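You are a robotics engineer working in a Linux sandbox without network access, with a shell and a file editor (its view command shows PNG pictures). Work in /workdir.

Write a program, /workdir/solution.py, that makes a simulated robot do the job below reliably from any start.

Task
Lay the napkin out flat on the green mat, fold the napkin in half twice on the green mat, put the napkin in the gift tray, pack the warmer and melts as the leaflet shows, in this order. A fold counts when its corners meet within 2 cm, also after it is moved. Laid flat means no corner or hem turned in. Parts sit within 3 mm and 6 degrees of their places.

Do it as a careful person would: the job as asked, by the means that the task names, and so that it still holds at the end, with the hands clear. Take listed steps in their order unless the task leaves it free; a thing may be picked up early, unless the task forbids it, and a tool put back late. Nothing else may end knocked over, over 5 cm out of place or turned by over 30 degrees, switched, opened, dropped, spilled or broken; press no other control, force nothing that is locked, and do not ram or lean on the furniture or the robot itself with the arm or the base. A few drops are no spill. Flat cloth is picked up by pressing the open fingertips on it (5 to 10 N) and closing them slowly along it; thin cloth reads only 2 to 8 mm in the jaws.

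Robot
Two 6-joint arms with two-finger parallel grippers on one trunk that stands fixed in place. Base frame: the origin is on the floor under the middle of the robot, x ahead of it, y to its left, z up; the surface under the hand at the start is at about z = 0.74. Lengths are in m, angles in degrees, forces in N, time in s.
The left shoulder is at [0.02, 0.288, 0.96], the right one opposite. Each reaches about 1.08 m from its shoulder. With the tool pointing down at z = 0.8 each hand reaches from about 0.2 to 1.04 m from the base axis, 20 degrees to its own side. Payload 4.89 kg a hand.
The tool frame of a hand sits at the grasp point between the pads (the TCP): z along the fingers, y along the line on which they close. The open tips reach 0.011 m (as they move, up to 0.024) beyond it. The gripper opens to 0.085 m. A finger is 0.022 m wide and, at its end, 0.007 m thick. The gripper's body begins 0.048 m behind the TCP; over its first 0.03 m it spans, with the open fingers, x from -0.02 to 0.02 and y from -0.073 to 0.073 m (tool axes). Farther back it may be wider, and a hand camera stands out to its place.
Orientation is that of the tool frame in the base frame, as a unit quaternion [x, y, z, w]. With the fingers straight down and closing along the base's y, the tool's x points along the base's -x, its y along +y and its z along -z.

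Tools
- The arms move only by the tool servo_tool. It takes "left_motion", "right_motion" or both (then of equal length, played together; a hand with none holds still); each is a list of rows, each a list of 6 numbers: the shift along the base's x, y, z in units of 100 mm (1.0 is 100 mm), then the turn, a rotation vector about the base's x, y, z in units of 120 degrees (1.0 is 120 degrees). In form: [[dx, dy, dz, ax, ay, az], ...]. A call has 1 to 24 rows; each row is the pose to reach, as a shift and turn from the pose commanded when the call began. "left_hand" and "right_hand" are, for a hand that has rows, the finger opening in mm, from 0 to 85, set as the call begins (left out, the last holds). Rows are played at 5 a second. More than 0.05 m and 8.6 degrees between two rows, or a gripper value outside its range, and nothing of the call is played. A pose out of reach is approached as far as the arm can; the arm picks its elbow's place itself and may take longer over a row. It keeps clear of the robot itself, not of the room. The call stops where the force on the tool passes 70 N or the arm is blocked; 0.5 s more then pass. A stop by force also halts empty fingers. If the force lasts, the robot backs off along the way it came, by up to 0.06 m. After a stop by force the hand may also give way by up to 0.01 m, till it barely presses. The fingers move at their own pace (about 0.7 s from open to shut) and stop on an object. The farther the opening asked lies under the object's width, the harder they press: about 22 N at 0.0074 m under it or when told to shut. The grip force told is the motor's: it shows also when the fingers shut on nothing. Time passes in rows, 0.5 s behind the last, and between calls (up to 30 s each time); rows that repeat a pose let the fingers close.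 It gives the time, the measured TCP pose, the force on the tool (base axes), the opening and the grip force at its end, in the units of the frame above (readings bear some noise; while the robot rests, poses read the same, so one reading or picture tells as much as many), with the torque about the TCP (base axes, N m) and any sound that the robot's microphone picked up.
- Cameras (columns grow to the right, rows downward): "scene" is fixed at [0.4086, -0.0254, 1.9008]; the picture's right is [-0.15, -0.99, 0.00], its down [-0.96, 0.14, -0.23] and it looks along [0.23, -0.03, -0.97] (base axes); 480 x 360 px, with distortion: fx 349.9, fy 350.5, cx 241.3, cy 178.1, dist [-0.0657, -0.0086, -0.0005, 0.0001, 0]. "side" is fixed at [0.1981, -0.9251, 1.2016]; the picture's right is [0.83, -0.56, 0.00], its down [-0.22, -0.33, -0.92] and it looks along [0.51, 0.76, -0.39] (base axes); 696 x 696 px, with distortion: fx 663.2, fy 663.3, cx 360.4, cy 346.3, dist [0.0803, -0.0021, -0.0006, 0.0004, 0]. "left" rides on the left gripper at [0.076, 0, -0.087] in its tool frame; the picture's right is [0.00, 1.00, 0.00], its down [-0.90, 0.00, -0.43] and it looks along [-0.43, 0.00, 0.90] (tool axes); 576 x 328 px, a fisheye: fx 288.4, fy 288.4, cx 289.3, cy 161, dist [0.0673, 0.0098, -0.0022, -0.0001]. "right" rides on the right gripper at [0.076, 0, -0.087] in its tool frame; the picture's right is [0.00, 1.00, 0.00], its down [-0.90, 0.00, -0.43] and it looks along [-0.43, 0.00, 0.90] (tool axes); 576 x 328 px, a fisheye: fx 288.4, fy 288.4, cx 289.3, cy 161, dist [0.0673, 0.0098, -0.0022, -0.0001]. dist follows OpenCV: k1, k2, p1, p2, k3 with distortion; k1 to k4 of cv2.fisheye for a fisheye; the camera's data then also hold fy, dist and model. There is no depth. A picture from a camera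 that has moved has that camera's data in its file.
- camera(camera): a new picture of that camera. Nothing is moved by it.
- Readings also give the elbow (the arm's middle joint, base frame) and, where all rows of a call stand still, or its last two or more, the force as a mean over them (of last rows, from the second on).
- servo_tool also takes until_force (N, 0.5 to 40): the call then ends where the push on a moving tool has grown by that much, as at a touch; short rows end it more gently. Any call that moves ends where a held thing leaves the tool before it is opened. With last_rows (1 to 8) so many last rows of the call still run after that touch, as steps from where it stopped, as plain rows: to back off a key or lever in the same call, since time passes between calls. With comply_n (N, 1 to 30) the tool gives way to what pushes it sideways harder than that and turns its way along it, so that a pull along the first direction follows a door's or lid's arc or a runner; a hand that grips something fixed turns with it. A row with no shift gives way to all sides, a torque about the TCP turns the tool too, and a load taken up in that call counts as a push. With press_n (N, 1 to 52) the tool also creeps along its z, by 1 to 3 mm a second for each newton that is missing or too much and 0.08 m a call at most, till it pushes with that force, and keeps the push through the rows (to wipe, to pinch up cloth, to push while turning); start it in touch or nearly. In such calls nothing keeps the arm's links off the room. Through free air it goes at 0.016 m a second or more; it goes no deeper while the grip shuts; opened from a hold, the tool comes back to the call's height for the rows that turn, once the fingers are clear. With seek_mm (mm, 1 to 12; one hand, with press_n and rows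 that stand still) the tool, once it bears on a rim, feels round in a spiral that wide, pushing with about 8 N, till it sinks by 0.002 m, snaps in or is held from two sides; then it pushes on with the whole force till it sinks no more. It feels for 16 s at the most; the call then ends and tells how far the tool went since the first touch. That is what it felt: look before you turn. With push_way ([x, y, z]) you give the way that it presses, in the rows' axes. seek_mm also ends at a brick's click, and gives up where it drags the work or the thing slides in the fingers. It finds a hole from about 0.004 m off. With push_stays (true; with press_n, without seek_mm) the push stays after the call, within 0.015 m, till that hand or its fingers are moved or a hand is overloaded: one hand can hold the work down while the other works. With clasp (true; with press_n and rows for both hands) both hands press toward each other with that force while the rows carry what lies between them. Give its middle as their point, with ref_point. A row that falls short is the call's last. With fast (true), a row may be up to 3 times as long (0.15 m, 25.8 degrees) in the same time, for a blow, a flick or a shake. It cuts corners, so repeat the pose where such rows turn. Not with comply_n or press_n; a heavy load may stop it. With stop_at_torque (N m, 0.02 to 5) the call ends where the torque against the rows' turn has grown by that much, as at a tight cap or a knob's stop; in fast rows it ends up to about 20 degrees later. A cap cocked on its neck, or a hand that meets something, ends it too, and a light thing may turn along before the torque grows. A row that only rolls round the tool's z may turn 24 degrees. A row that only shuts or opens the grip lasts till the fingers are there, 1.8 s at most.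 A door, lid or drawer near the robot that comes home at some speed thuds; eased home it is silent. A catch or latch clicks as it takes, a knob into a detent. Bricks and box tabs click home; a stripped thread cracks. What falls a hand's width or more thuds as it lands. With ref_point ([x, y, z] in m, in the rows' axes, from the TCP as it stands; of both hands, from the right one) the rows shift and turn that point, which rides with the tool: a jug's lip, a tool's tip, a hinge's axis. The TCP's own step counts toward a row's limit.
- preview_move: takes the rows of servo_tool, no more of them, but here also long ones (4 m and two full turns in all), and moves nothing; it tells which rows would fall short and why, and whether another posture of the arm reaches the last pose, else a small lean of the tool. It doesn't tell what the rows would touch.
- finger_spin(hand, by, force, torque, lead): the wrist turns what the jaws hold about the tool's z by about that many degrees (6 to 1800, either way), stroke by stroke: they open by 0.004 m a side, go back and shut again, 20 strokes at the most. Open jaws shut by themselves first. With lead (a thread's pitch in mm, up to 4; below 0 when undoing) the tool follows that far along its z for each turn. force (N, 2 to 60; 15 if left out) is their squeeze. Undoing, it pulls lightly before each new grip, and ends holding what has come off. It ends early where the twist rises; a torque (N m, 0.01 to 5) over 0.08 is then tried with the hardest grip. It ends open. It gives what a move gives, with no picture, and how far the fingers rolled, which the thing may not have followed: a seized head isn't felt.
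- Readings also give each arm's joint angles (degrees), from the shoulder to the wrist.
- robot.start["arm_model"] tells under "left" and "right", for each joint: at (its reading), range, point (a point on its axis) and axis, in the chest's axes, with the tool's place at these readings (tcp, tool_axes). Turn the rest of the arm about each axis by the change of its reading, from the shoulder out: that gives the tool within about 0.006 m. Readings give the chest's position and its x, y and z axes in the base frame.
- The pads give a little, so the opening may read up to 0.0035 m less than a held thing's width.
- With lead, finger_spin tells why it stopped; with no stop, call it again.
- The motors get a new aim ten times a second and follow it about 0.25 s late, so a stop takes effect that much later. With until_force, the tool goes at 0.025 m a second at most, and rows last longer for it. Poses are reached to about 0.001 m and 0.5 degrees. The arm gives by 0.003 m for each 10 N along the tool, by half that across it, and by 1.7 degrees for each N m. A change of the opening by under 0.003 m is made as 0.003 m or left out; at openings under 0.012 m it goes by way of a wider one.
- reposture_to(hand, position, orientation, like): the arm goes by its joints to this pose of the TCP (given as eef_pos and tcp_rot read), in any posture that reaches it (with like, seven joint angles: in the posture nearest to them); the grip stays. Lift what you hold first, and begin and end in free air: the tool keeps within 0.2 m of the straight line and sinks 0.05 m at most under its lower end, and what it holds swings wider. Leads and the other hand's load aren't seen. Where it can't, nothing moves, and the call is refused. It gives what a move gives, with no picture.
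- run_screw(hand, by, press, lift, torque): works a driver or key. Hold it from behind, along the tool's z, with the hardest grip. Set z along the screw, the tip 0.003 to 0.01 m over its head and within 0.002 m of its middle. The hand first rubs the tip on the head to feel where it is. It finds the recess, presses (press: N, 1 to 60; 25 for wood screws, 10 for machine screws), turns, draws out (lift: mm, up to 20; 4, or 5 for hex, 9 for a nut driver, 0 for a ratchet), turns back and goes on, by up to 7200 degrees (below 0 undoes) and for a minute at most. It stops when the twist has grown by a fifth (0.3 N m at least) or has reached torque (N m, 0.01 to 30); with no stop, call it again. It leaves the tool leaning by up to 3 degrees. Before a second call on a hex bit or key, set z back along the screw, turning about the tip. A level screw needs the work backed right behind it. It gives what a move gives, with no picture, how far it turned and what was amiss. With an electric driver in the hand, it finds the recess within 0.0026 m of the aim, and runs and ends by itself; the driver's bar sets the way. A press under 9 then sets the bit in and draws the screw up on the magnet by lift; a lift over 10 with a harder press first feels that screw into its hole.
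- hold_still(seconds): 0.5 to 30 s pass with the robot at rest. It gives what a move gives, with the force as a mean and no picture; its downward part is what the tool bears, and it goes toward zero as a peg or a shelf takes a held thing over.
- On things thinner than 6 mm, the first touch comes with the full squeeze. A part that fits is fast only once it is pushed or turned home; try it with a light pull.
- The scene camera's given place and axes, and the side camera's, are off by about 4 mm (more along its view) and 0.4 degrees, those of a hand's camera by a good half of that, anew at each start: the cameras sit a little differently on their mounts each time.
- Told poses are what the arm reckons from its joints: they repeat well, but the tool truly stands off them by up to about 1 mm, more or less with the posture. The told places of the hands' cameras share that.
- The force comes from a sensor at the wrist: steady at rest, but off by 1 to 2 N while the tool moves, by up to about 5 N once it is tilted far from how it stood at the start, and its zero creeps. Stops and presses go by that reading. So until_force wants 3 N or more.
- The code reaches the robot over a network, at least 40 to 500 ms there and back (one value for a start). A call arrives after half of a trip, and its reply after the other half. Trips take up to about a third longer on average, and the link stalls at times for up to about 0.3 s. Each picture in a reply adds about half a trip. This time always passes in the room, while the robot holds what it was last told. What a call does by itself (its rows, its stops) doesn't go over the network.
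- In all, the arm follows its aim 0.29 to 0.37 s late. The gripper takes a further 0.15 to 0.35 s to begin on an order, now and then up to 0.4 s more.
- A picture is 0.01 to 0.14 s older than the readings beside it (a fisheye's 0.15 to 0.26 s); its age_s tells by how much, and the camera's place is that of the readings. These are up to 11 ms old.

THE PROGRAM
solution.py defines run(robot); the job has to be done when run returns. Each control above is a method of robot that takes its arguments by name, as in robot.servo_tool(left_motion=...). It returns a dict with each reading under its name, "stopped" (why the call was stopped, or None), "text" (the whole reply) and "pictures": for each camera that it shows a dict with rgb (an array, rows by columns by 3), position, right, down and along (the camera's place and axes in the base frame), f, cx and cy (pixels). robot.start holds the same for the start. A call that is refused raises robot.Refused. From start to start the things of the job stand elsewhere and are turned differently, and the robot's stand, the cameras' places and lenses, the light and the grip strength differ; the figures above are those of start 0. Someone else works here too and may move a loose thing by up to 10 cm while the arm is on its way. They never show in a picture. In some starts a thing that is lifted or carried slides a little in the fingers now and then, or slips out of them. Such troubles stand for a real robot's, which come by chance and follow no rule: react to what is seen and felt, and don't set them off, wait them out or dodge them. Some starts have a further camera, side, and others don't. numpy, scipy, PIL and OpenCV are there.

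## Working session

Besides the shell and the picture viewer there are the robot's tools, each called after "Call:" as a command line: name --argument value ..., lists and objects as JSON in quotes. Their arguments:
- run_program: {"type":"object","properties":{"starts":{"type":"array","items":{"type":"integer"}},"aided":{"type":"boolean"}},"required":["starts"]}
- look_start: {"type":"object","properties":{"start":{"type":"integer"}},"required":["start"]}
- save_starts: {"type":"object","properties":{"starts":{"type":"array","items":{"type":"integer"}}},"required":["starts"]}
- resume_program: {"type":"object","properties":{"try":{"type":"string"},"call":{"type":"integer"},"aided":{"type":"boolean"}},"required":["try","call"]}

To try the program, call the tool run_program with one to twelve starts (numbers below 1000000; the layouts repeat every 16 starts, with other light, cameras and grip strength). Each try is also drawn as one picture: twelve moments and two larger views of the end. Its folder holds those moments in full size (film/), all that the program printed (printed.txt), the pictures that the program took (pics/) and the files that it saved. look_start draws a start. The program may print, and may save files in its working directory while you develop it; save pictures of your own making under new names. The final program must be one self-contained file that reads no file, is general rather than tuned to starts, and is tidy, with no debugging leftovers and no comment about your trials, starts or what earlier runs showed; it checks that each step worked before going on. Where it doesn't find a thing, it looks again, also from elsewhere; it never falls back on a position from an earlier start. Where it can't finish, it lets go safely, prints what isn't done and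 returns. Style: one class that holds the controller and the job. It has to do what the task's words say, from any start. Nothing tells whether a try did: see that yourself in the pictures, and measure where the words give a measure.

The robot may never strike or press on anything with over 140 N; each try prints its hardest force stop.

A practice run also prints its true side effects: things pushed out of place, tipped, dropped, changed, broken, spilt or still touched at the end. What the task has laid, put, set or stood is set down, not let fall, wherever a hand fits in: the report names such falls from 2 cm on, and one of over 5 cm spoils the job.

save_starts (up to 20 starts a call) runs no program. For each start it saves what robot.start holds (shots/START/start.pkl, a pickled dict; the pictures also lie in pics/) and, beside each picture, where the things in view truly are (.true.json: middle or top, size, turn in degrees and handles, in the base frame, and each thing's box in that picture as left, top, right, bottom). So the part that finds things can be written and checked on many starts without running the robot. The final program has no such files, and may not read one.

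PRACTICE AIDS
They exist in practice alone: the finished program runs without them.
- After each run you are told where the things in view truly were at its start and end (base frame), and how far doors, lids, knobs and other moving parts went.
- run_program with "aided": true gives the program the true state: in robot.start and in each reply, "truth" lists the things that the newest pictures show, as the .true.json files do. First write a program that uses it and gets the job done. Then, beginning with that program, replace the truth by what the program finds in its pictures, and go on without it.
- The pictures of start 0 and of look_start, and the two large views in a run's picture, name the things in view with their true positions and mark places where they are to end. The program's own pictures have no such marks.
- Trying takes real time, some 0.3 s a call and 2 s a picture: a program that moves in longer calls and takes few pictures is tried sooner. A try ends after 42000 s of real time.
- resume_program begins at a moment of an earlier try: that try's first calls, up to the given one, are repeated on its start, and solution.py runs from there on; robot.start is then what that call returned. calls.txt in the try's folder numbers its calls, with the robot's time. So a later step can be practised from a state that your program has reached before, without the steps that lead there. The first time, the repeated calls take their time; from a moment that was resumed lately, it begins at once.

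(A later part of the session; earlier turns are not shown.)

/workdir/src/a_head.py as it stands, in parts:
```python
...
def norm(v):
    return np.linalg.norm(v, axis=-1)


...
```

```bash
cd /workdir && cat > ft.py <<'E'
import re,glob,sys,numpy as np,ast
# true corners through the folds, ordered: far-R, far-L, near-L, near-R (= layers 1..4)
for d in sorted(glob.glob(sys.argv[1]+'_start*')):
    order=None
    for l in open(d+'/log.txt'):
        m=re.match(r'\[\d+s c([\d.]+)\] N\d+ (.*?) ?(area [\d.]+)? ?TRUE open \S+ top (\S+) (\[\[.*\]\])',l)
        if not m: continue
        txt=m.group(2); C=np.array(ast.literal_eval(m.group(5)))
        if txt.startswith('SEEN 0'):
            o=np.argsort(C[:,0]); near=sorted(o[:2],key=lambda k:-C[k,1]); far=sorted(o[2:],key=lambda k:C[k,1]); order=far+near; print('==',d[5:])
        elif txt.startswith('SEEN None'): order=None
        if order is None: continue
        key=txt.split()[0]
        if len(sys.argv)>2 and key not in sys.argv[2:]: continue
        C=C[order]; mx=max(np.linalg.norm(a-b) for a in C for b in C)
        e=f'max {mx:.0f}' if mx<120 else f'e {np.linalg.norm(C[0]-C[1]):.0f},{np.linalg.norm(C[2]-C[3]):.0f}' if np.linalg.norm(C[0]-C[1])<100 else ''
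        if key=='SEEN': txt='S'+txt[5]+' '+re.search(r'\[.*',txt).group(0)
        if key=='ends': txt='ends '+str(ast.literal_eval(txt[5:])[2:])
        print(' ',txt[:40].ljust(40),' '.join('(%d,%d,%d)'%tuple(c) for c in C),e)
E
python3 ft.py runs/033 SEEN swept stroked hang stowed
```

```text
== 033_start32
  S0 [314 319 335 320] 0.011               (133,-163,1) (131,174,1) (-192,180,13) (-182,-137,1) 
  hang 0.29035507994655835                 (150,102,40) (143,120,42) (-189,123,36) (-177,117,35) e 19,13
  S1 [165 326 162 330] 0.012               (156,28,1) (145,42,1) (-187,52,10) (-173,46,6) e 18,16
  swept 0.002 0.002                        (154,29,1) (137,46,1) (-150,49,1) (-161,34,0) e 24,19
  stroked                                  (161,27,2) (145,45,0) (143,48,5) (138,28,2) max 28
  S2 [165 152 168 155] 0.009               (160,29,1) (144,47,1) (149,48,14) (137,32,8) max 26
  swept 0.0093 0.0087                      (166,33,1) (149,51,1) (153,52,16) (140,37,9) max 27
  hang                                     (-10,-288,33) (-18,-275,47) (18,-278,52) (12,-275,84) max 57
  stowed [171. 178.] 0.101                 (-20,-288,19) (-32,-272,19) (-41,-276,37) (-66,-273,31) max 50
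== 033_start33
  S0 [332 333 318 323] 0.008               (157,-161,7) (123,144,1) (-192,144,1) (-171,-192,1) 
  hang 0.2989665122330552                  (138,107,35) (127,109,45) (-191,123,36) (-195,108,34) e 15,16
  S1 [164 339 167 327] 0.005               (138,49,1) (128,43,2) (-192,52,4) (-195,49,5) e 12,4
  swept 0.0075 0.0031                      (134,45,1) (124,39,2) (-164,41,15) (-162,48,5) e 12,12
  stroked                                  (143,43,0) (144,39,2) (142,32,9) (137,40,6) max 14
  S2 [170 161 165 164] 0.008               (143,44,1) (144,39,1) (142,32,13) (137,40,12) max 17
  swept 0.0096 0.0029                      (150,43,1) (150,38,1) (148,27,12) (141,36,13) max 20
  hang                                     (1,-276,43) (-21,-324,25) (45,-346,33) (18,-277,63) max 83
  stowed [188. 219.] 0.141                 (-16,-277,23) (-26,-320,19) (17,-352,37) (-33,-276,20) max 93
== 033_start35
  S0 [320 320 317 320] 0.010               (125,-120,14) (122,196,1) (-203,183,2) (-189,-139,2) 
  hang 0.29166511835684855                 (127,89,45) (150,130,50) (-182,122,36) (-185,107,34) e 47,15
  S1 [161 343 146 339] 0.021               (136,19,1) (160,13,3) (-172,50,8) (-179,48,8) e 25,7
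  swept 0.0091 0.0034                      (136,19,1) (159,14,3) (-145,44,28) (-146,39,23) e 24,7
  stroked                                  (138,24,0) (162,20,1) (157,35,1) (152,25,2) max 24
  S2 [169 172 165 173] 0.006               (139,24,1) (162,21,2) (157,35,4) (152,27,6) max 23
  swept 0.0046 0.0034                      (154,19,1) (178,14,3) (174,29,5) (152,37,5) max 35
  hang                                     (-12,-288,44) (27,-306,26) (23,-339,33) (33,-274,60) max 71
  stowed [190. 205.] 0.131                 (-29,-290,19) (3,-325,33) (-8,-364,20) (-41,-269,19) max 101
== 033_start36
  S0 [320 317 329 329] 0.009               (124,-145,3) (128,185,1) (-203,173,4) (-198,-144,6) 
  hang 0.29680698265152133                 (140,72,40) (138,81,33) (-191,94,41) (-186,74,39) e 12,21
  S1 [162 336 170 326] 0.005               (140,17,1) (141,23,1) (-193,17,1) (-194,13,1) e 6,4
  swept 0.006 0.0076                       (140,16,1) (141,21,1) (-156,8,19) (-158,10,10) e 5,9
  stroked                                  (151,12,1) (152,17,1) (144,15,2) (149,9,10) max 12
  S2 [168 162 167 159] 0.005               (151,12,1) (151,17,1) (144,11,5) (145,8,14) max 17
  swept 0.006 0.0028                       (160,5,1) (161,9,1) (154,1,5) (146,4,15) max 21
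  hang                                     (-12,-277,42) (-6,-259,45) (6,-280,53) (13,-274,71) max 38
  stowed [187. 210.] 0.108                 (-32,-273,19) (-33,-259,19) (-38,-277,22) (-51,-271,31) max 25
== 033_start36
  S0 [330 316 318 328] 0.012               (144,-165,14) (141,154,6) (-189,135,5) (-160,-197,1) 
  hang 0.2894361477727631                  (126,79,40) (137,88,35) (-195,91,41) (-189,75,36) e 15,18
== 033_start37
  S0 [333 329 318 318] 0.014               (140,-155,16) (132,162,7) (-181,172,9) (-182,-159,3) 
  hang None                                (136,68,37) (132,93,41) (-183,106,35) (-183,83,37) e 26,23
== 033_start37
  S0 [320 324 330 326] 0.008               (127,-169,7) (137,162,1) (-189,179,10) (-195,-142,1) 
  hang None                                (141,65,38) (137,91,36) (-191,98,35) (-180,89,34) e 26,14
== 033_start38
  S0 [315 319 332 309] 0.011               (126,-162,3) (126,174,1) (-185,188,7) (-198,-135,7) 
  hang 0.2938581021964791                  (143,81,39) (137,93,34) (-188,103,35) (-179,89,37) e 14,17
  S1 [164 338 165 321] 0.009               (146,9,1) (137,19,1) (-192,22,10) (-184,16,2) e 13,13
  swept 0.0023 0.0057                      (146,9,1) (137,19,1) (-156,22,7) (-158,13,0) e 13,12
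  stroked                                  (144,11,1) (135,21,1) (146,19,3) (134,15,7) max 13
  S2 [161 165 162 164] 0.005               (144,11,1) (135,22,1) (145,21,6) (130,15,16) max 21
  swept 0.0101 0.0076                      (146,12,1) (138,23,1) (147,22,6) (131,17,16) max 22
  hang                                     (-7,-300,33) (17,-340,33) (32,-317,32) (23,-274,74) max 78
  stowed [193. 202.] 0.125                 (-10,-303,19) (-1,-353,40) (-9,-318,29) (-45,-275,26) max 91
== 033_start39
  S0 [329 326 318 331] 0.008               (141,-155,1) (142,164,12) (-181,191,6) (-188,-141,2) 
  hang 0.30140327444942316                 (141,111,35) (128,130,39) (-196,108,34) (-188,103,36) e 23,10
  S1 [164 338 160 339] 0.008               (142,43,6) (131,46,14) (-196,52,6) (-191,47,1) e 14,9
== 033_start40
  S0 [326 323 329 327] 0.006               (128,-152,6) (136,178,4) (-194,182,4) (-197,-146,2) 
  hang 0.3013351656954634                  (140,102,39) (138,120,39) (-191,129,39) (-188,123,35) e 18,8
  S1 [162 344 164 331] 0.005               (146,42,3) (143,48,8) (-186,48,10) (-187,49,7) e 8,3
  swept 0.0023 0.0029                      (143,35,3) (139,40,8) (-153,38,15) (-152,41,10) e 8,6
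  stroked                                  (141,33,0) (139,37,1) (135,37,2) (124,30,2) max 17
  S2 [161 167 165 164] 0.005               (142,33,1) (139,37,6) (134,37,9) (123,30,5) max 20
  swept 0.0029 0.0092                      (145,33,1) (143,36,6) (138,36,9) (123,32,5) max 22
  hang                                     (5,-286,33) (10,-270,53) (16,-274,63) (11,-270,83) max 53
  stowed [179. 171.] 0.096                 (-18,-282,20) (-34,-268,23) (-48,-266,27) (-62,-267,23) max 47
== 033_start45
  S0 [330 324 324 317] 0.009               (144,-162,11) (139,163,1) (-181,175,5) (-177,-156,7) 
  hang 0.30039387190835404                 (150,83,35) (132,90,36) (-197,99,48) (-176,79,25) e 19,37
  S1 [175 339 158 328] 0.021               (151,17,2) (134,21,9) (-198,9,4) (-176,31,1) e 19,31
  swept 0.0025 0.0027                      (146,18,1) (127,22,9) (-160,3,1) (-148,19,0) e 21,20
  stroked                                  (150,25,1) (135,29,5) (113,-5,8) (119,10,6) max 48
  S2 [169 140 162 155] 0.011               (150,25,1) (135,29,6) (111,-6,8) (114,8,15) max 50
  swept 0.0027 0.0025                      (163,17,1) (148,22,6) (121,-13,7) (116,6,15) max 52
  hang                                     (3,-290,42) (8,-285,59) (20,-328,44) (23,-294,70) max 47
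  stowed [200. 207.] 0.108                 (-23,-288,19) (-37,-284,23) (-19,-326,19) (-45,-294,27) max 46
== 033_start46
  S0 [319 330 332 317] 0.008               (133,-134,16) (112,195,1) (-209,170,4) (-191,-148,1) 
  hang 0.29891712483507527                 (134,62,48) (143,70,55) (-180,90,37) (-182,78,36) e 14,12
  S1 [165 332 159 332] 0.008               (110,-32,1) (153,10,1) (-181,19,2) (-180,12,2) e 60,7
  swept 0.0028 0.0024                      (110,-32,1) (150,12,1) (-144,14,2) (-145,5,1) e 59,9
  stroked                                  (129,-38,0) (157,15,1) (143,3,18) (116,-10,14) max 60
  S2 [170 161 167 160] 0.009               (129,-38,0) (157,15,1) (141,3,20) (129,-12,23) max 60
  swept 0.012 0.0088                       (132,-39,0) (161,14,1) (145,1,20) (135,-8,23) max 60
  hang                                     (-21,-303,46) (-7,-280,47) (29,-283,71) (33,-292,81) max 65
  stowed [210. 205.] 0.107                 (-26,-318,18) (-20,-279,19) (-50,-289,42) (-53,-293,40) max 45
```

```bash
cd /workdir && cat > ft2.py <<'E'
import re,glob,sys,numpy as np,ast
for d in sys.argv[2:]:
    print('==',d); on=sys.argv[1]=='all'
    for l in open(d+'/log.txt'):
        m=re.match(r'\[\d+s c([\d.]+)\] N\d+ (.*?) ?(area [\d.]+)? ?TRUE open \S+ top (\S+) (\[\[.*\]\])',l)
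        if not m: continue
        txt=m.group(2); C=np.array(ast.literal_eval(m.group(5)))
        if txt.startswith('fold1'): on=True
        if not on: continue
        mx=max(np.linalg.norm(a-b) for a in C for b in C); m2=max(np.linalg.norm((a-b)[:2]) for a in C for b in C)
        print(' ',txt[:14].ljust(14),' '.join('(%d,%d,%d)'%tuple(c) for c in C),f'{mx:.0f}/{m2:.0f}' if mx<150 else '')
E
python3 ft2.py f runs/011_start{1,10,2,3,4,6,7,8,9}; python3 ft2.py all runs/010_start1 runs/018_start8 runs/020_start8 runs/021_start8 runs/025_start8
```

```text
== runs/011_start1
  fold1 True [16 (132,52,27) (-197,50,7) (-198,46,1) (116,48,10) 
  hang 0.125     (-192,62,60) (-223,45,38) (-220,42,24) (-204,54,60) 50/35
  fold2 True [15 (-97,65,1) (-132,49,7) (-141,44,1) (-110,53,7) 49/49
  hang           (-257,-267,80) (-281,-280,70) (-285,-288,49) (-273,-270,80) 47/35
  end            (-179,-264,19) (-188,-275,25) (-207,-286,19) (-178,-270,26) 36/36
== runs/011_start10
  fold1 True [15 (-187,50,4) (145,49,1) (143,51,11) (-188,54,4) 
  hang 0.126     (-324,55,35) (-316,55,36) (-296,73,64) (-326,53,38) 44/36
  fold2 True [16 (-128,57,5) (-126,56,1) (-90,83,1) (-128,54,6) 48/48
  FAILED         (-129,68,5) (-127,67,1) (-90,91,1) (-121,70,5) 45/45
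  FAILED         (-129,67,5) (-127,67,1) (-90,91,1) (-121,69,5) 46/46
== runs/011_start2
  fold1 True [16 (-182,49,5) (146,27,1) (159,22,5) (-174,58,4) 
  hang 0.125     (-293,-30,-19) (-283,-36,-1) (-284,40,37) (-318,55,40) 106/97
  fold2 False [2 (-188,-46,4) (-168,-47,1) (-122,39,1) (-131,55,1) 116/116
  hang           (-275,-420,7) (-254,-393,23) (-252,-285,64) (-271,-290,61) 148/137
  end            (-245,-421,56) (-224,-395,43) (-197,-286,19) (-200,-286,21) 148/143
== runs/011_start3
  fold1 True [16 (-194,54,2) (-187,52,1) (147,50,1) (134,57,1) 
  hang 0.123     (-324,41,40) (-324,23,29) (-316,51,36) (-313,60,53) 45/39
  fold2 True [17 (-125,42,5) (-133,27,1) (-125,52,1) (-103,62,1) 46/46
  hang           (-285,-298,66) (-283,-305,61) (-274,-265,59) (-273,-269,62) 41/41
  end            (-194,-298,24) (-198,-305,22) (-199,-266,20) (-194,-266,19) 39/39
== runs/011_start4
  fold1 True [17 (143,54,3) (-193,54,1) (-190,59,2) (144,56,8) 
  hang 0.129     (-195,57,35) (-224,60,35) (-229,61,41) (-194,64,47) 36/35
  fold2 True [16 (-125,61,1) (-131,63,2) (-127,65,3) (-98,71,1) 34/34
  hang           (-273,-261,60) (-298,-257,79) (-312,-252,100) (-269,-257,75) 57/43
  end            (-196,-262,21) (-178,-253,25) (-161,-250,41) (-181,-256,19) 42/37
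== runs/011_start6
  fold1 True [16 (157,48,1) (148,46,13) (-185,57,10) (-180,56,3) 
  hang 0.130     (-317,-30,-22) (-305,53,36) (-333,45,37) (-329,-25,2) 102/84
  fold2 False [2 (-188,-29,3) (-119,68,1) (-131,44,8) (-165,-28,9) 119/119
  hang           (-288,-358,8) (-265,-277,57) (-308,-321,72) (-283,-415,33) 141/139
  end            (-205,-335,61) (-200,-264,19) (-191,-299,28) (-196,-397,50) 137/133
== runs/011_start7
  fold1 True [16 (135,55,3) (133,47,1) (-204,39,1) (-196,48,1) 
  hang 0.118     (-289,55,35) (-296,45,31) (-306,46,29) (-318,49,39) 30/30
  fold2 True [16 (-119,54,1) (-124,44,3) (-126,46,5) (-118,51,5) 11/11
  hang           (-266,-270,57) (-269,-277,57) (-274,-278,77) (-287,-280,84) 36/23
  end            (-202,-280,20) (-202,-286,23) (-184,-282,25) (-179,-282,24) 23/23
== runs/011_start8
  fold1 True [16 (-186,50,4) (146,50,1) (144,57,1) (-186,54,5) 
  hang 0.133     (-219,51,36) (-204,36,28) (-195,54,41) (-223,48,41) 29/29
  fold2 True [16 (-132,52,4) (-133,33,1) (-113,52,1) (-130,52,5) 28/28
  hang           (-294,-277,75) (-280,-292,69) (-271,-278,71) (-300,-277,80) 30/29
  end            (-184,-273,22) (-187,-287,21) (-184,-276,19) (-182,-273,23) 15/15
== runs/011_start9
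  fold1 True [15 (-178,54,19) (-188,53,7) (144,43,7) (145,34,2) 
  hang 0.127     (-229,75,68) (-223,58,46) (-196,60,45) (-206,50,41) 43/36
  fold2 True [15 (-107,70,18) (-126,58,15) (-117,59,1) (-117,50,1) 28/22
  hang           (-294,-278,90) (-287,-292,66) (-269,-288,60) (-275,-296,58) 41/27
  end            (-170,-275,38) (-188,-290,38) (-198,-285,19) (-201,-291,21) 39/35
== runs/010_start1
  flat           (126,146,1) (127,-186,3) (-196,-189,5) (-201,140,1) 
  lifted         (125,-17,67) (122,-47,33) (-195,-31,31) (-186,-25,31) 
  hang           (148,111,61) (143,108,37) (-175,126,35) (-169,130,35) 
  down           (158,50,1) (138,42,1) (-178,53,1) (-174,59,1) 
  off            (156,50,2) (138,42,1) (-178,53,1) (-174,59,1) 
  fold1          (156,50,2) (138,42,1) (-178,53,1) (-174,59,1) 
  lifted         (-15,49,41) (-17,35,41) (-22,55,32) (-29,56,36) 25/24
  hang           (-213,48,44) (-215,33,45) (-220,52,35) (-225,54,39) 24/23
  down           (-114,56,4) (-117,35,2) (-134,54,4) (-132,55,5) 26/25
  off            (-114,56,4) (-117,35,2) (-134,54,4) (-132,55,4) 26/25
  fold2          (-114,56,4) (-117,35,2) (-134,54,4) (-132,55,4) 26/25
  hang           (-282,-279,63) (-285,-292,64) (-291,-276,53) (-295,-273,59) 22/21
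  down           (-196,-272,21) (-190,-289,21) (-205,-273,24) (-202,-273,24) 22/22
  end            (-196,-272,21) (-191,-289,21) (-206,-273,24) (-202,-273,25) 22/22
== runs/018_start8
  fold1          (-188,52,4) (144,52,1) (142,59,1) (-188,56,5) 
  scooped        (-159,51,5) (146,52,1) (145,59,1) (-159,54,9) 
  lifted         (-129,52,59) (146,52,1) (145,59,1) (-129,55,63) 
  hang           (-157,50,338) (-154,46,24) (-146,54,29) (-158,53,342) 
  laid           (143,50,103) (-112,42,2) (-104,51,1) (143,54,107) 
  tail           (-37,51,88) (-113,42,2) (-104,51,1) (-37,54,92) 118/77
  tail           (-37,51,88) (-113,42,2) (-104,51,1) (-37,54,92) 118/77
  down           (-86,42,15) (-112,43,2) (-103,51,1) (-86,45,20) 32/26
  released       (-109,40,12) (-112,43,1) (-103,51,1) (-108,45,14) 17/13
  fold2          (-109,40,12) (-112,43,1) (-103,51,1) (-108,45,14) 17/13
  scooped        (-80,33,23) (-80,43,2) (-99,47,1) (-83,43,30) 33/24
  lifted         (-39,34,75) (-46,39,49) (-93,50,1) (-41,43,83) 97/56
  hang           (17,-286,230) (10,-280,203) (-2,-205,1) (16,-276,237) 
  in             (-161,-286,52) (-165,-281,23) (-5,-211,4) (-162,-277,59) 
  end            (-187,-282,26) (-175,-280,19) (-6,-210,5) (-187,-275,27) 
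== runs/020_start8
  fold1          (-188,52,4) (144,52,1) (142,59,1) (-188,56,5) 
  scooped        (-160,53,2) (145,52,1) (143,59,1) (-161,54,5) 
  lifted         (-120,52,57) (145,52,1) (143,59,1) (-121,53,58) 
  tail           (62,53,75) (145,52,1) (143,59,1) (61,54,76) 113/84
  tail           (62,53,75) (145,52,1) (143,59,1) (61,54,76) 113/84
  down           (118,57,13) (147,51,1) (145,57,4) (119,56,15) 32/30
  opened         (123,60,27) (146,52,1) (145,59,1) (123,60,28) 36/24
  released       (139,64,16) (147,52,1) (145,59,1) (140,64,15) 21/14
  fold2          (139,64,16) (147,52,1) (145,59,1) (140,64,15) 21/14
  nose 56        (141,67,15) (144,54,1) (143,60,1) (145,65,13) 19/13
  nose 34        (142,67,29) (143,57,1) (141,61,2) (140,64,7) 30/10
  nose 0         (153,54,34) (139,54,1) (141,56,6) (138,54,14) 36/15
  lifted         (123,25,100) (109,26,67) (111,28,72) (108,25,80) 36/15
  hang           (-73,-262,311) (-75,-249,277) (-75,-249,283) (-81,-254,288) 36/13
  half           (-73,-262,311) (-75,-249,277) (-75,-249,283) (-80,-254,288) 36/13
  in             (-19,-276,61) (-34,-275,26) (-32,-273,31) (-35,-275,39) 38/16
  end            (-4,-269,33) (-36,-279,19) (-31,-273,19) (-29,-273,20) 36/34
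== runs/021_start8
  fold1          (-179,55,4) (154,51,1) (153,58,1) (-179,60,5) 
  scooped        (-143,41,12) (145,53,1) (140,63,1) (-142,44,18) 
  lifted         (-104,42,66) (145,53,1) (140,63,1) (-103,45,73) 
  tail           (80,41,85) (145,53,1) (140,63,1) (83,44,90) 109/66
  tail           (80,41,85) (145,53,1) (140,63,1) (83,44,91) 110/66
  down           (80,41,85) (145,53,1) (140,63,1) (83,44,91) 110/66
  opened         (107,48,28) (146,59,1) (140,67,1) (112,48,37) 51/41
  released       (135,59,19) (145,62,1) (138,70,1) (166,68,14) 33/32
  fold2          (135,59,19) (145,62,1) (138,70,1) (166,68,14) 33/32
  half           (124,58,19) (141,65,2) (139,69,3) (149,65,13) 27/26
  scooped        (117,53,21) (123,54,0) (124,61,0) (124,60,13) 24/11
  lifted         (85,53,71) (96,56,51) (99,60,51) (93,60,65) 25/16
  hang           (-250,-282,208) (-239,-281,187) (-235,-277,187) (-241,-277,202) 26/16
  in             (-79,-281,49) (-83,-279,27) (-84,-272,26) (-74,-276,38) 25/11
  opened         (-89,-282,44) (-78,-279,19) (-76,-274,20) (-61,-276,34) 30/29
  end            (-80,-281,45) (-78,-279,19) (-76,-274,19) (-54,-274,31) 30/27
== runs/025_start8
  fold1          (-188,52,4) (144,52,1) (142,59,1) (-188,56,5) 
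  pinched        (-167,52,4) (124,50,1) (121,57,1) (-167,55,5) 
  lifted         (-145,53,4) (111,37,1) (108,44,1) (-145,56,5) 
  hang           (-169,-8,1) (-121,-47,1) (-164,37,15) (-195,53,33) 128/124
  laid           (-140,-37,6) (-60,-60,1) (-104,38,1) (-100,53,1) 120/120
  fold2          (-137,-42,6) (-58,-62,0) (-103,36,1) (-99,44,1) 114/114
```

```bash
cd /workdir && ls runs/033_start36/ runs/033_start36/pics | head -70 | tr '\n' ' '; grep -nE ' N[0-9]+ | look ' runs/033_start36/log.txt | sed -n '30,75p' | cut -c1-70 | tr '\n' ';'
```

```text
runs/033_start36/: calls.txt film film.png log.txt n01.png n02.png n03.png n04.png n05.png n06.png n08.png n10.png n13.png n16.png n21.png n26.png n27.png n28.png n29.png n30.png n31.png n32.png n33.png n34.png n35.png n37.png n39.png pics printed.txt solution.py truth.txt  runs/033_start36/pics: 000_left.json 000_left.png 000_right.json 000_right.png 000_scene.json 000_scene.png 000_side.json 000_side.png 004_right.json 004_right.png 008_right.json 008_right.png 012_right.json 012_right.png 015_right.json 015_right.png 019_right.json 019_right.png 024_left.json 024_left.png 028_left.json 028_left.png 032_left.json 032_left.png 035_left.json 035_left.png 038_left.json 038_left.png 040_left.json 040_left.png 053_right.json 053_right.png 059_left.json 059_left.png 072_right.json 072_right.png 108:[1386s c175.4]    look side 22;109:[1386s c175.4] N9 hang span 0.275  TRUE open 0.15 top 1.09 [[-34, ;118:[1519s c190.0]    look left 23;119:[1519s c190.0] N10 SEEN 0 0.8 0.4 0.5 0.2 [320 317 329 329] 0.009 ;121:[1527s c193.4]    look left 24;122:[1529s c193.4]    look right 25;123:[1529s c193.4] N11 tips [[121, -145], [126, 182], [-197, 176], [-1;131:[1671s c208.0]    look side 26;132:[1671s c208.0] N12 hang 0.29680698265152133  TRUE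 open 0.06 top 0.;137:[1748s c217.8]    look left 27;138:[1748s c217.8] N13 SEEN 1 0.7 0.2 0.2 0.4 [162 336 170 326] 0.005 ;140:[1757s c221.4]    look left 28;141:[1759s c221.4]    look right 29;142:[1759s c221.4] N14 ends [[-189.5, 18.5], [-194.0, -143.5], [-190.5;147:[1819s c228.0]    look left 30;148:[1824s c228.0]    look right 31;149:[1824s c228.0] N15 swept 0.006 0.0076  TRUE open 0.47 top 0.759 [[;153:[1858s c230.2]    look left 32;154:[1858s c230.2] N16 lifted area 0.0241 TRUE open 0.34 top 0.855 [[1;156:[1889s c232.1]    look left 33;157:[1895s c232.1]    look right 34;158:[1895s c232.1] N17 ends [[136.0, 21.5], [142.0, -148.0], [140.8, 1;160:[1920s c233.9]    look left 35;161:[1924s c233.9]    look right 36;162:[1924s c233.9] N18 ends [[140.8, 18.0], [144.4, -145.6], [141.5, 1;165:[1971s c237.1]    look left 37;166:[1975s c237.1]    look right 38;167:[1975s c237.1] N19 opened  TRUE open 0.26 top 0.778 [[151, 17, 1],;169:[1998s c239.4]    look left 39;170:[2001s c239.4]    look right 40;171:[2001s c239.4] N20 stroked  TRUE open 0.26 top 0.757 [[152, 17, 1];174:[2029s c244.9]    look left 41;175:[2029s c244.9] N21 SEEN 2 0.3 0.2 0.3 0.1 [168 162 167 159] 0.005 ;178:[2037s c247.6]    look right 42;181:[2052s c253.3]    look right 43;184:[2061s c256.8]    look left 44;185:[2063s c256.8]    look right 45;186:[2063s c256.8] N22 ends [[-9.5, 23.0], [-20.0, -145.0], [-14.7, 23;191:[2144s c262.9]    look left 46;192:[2148s c262.9]    look right 47;193:[2148s c262.9] N23 swept 0.006 0.0028  TRUE open 0.23 top 0.767 [[;197:[2235s c267.5]    look left 48;198:[2240s c267.5]    look right 49;199:[2245s c267.5]    look side 50;200:[2245s c267.5] N24 hang  TRUE open 0.08 top 0.958 [[-6, -259, 45],;206:[2369s c279.1]    look right 51;
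```

```bash
cd /workdir && ls && cat mk.sh && wc -l src/*
```

```text
crop.py
ds.py
err.json
err2.json
fake.py
ft.py
ft2.py
geo.py
lefts.py
lg.sh
lib.py
mk.sh
mont.py
old
p1.py
p2.py
p3.py
p4.py
p5.py
p6.py
p7.py
p8.py
pick.py
pics
pk.py
runs
shots
show.py
sidecrop.py
sides.py
solution.py
src
st.py
start0
strip.py
sub.py
t1.py
t2.py
t3.py
t4.py
t5.py
tail_notes.py
tip2.py
tipcrop.py
tips1.py
v
#!/bin/sh
cd /workdir; python3 - "$1" <<'P'
import sys,ast
r=lambda n: open(f'src/{n}.py').read()
h=r('a_head'); i=h.index('\n\ndef unit'); p=r('a2_parts'); j=p.index('\n\ndef circle')
import os
s=h[:i]+p[:j]+h[i:].rstrip('\n')+'\n'+p[j:]+''.join(r(n) for n in ('b_motion','c_cloth_vision','d_cloth','e_parts_vision','f_pack','g_job') if os.path.exists(f'src/{n}.py'))
if sys.argv[1]!='final': s+=r('z_dev')+r('x_common')+r(sys.argv[1])
ast.parse(s); open('solution.py','w').write(s)
P
   171 src/a2_parts.py
    91 src/a_head.py
   136 src/b_motion.py
   126 src/c_cloth_vision.py
   470 src/d_cloth.py
    64 src/e_parts_vision.py
   272 src/f_pack.py
    82 src/g_job.py
     5 src/run1.py
    35 src/run10.py
    31 src/run11.py
    13 src/run12.py
    34 src/run13.py
    36 src/run14.py
    30 src/run15.py
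    15 src/run16.py
     9 src/run17.py
    30 src/run18.py
    19 src/run19.py
    28 src/run2.py
     7 src/run20.py
    13 src/run3.py
    19 src/run4.py
    27 src/run5.py
    26 src/run6.py
    31 src/run7.py
    33 src/run8.py
    34 src/run9.py
    70 src/x_common.py
    58 src/z_dev.py
  2015 total
```

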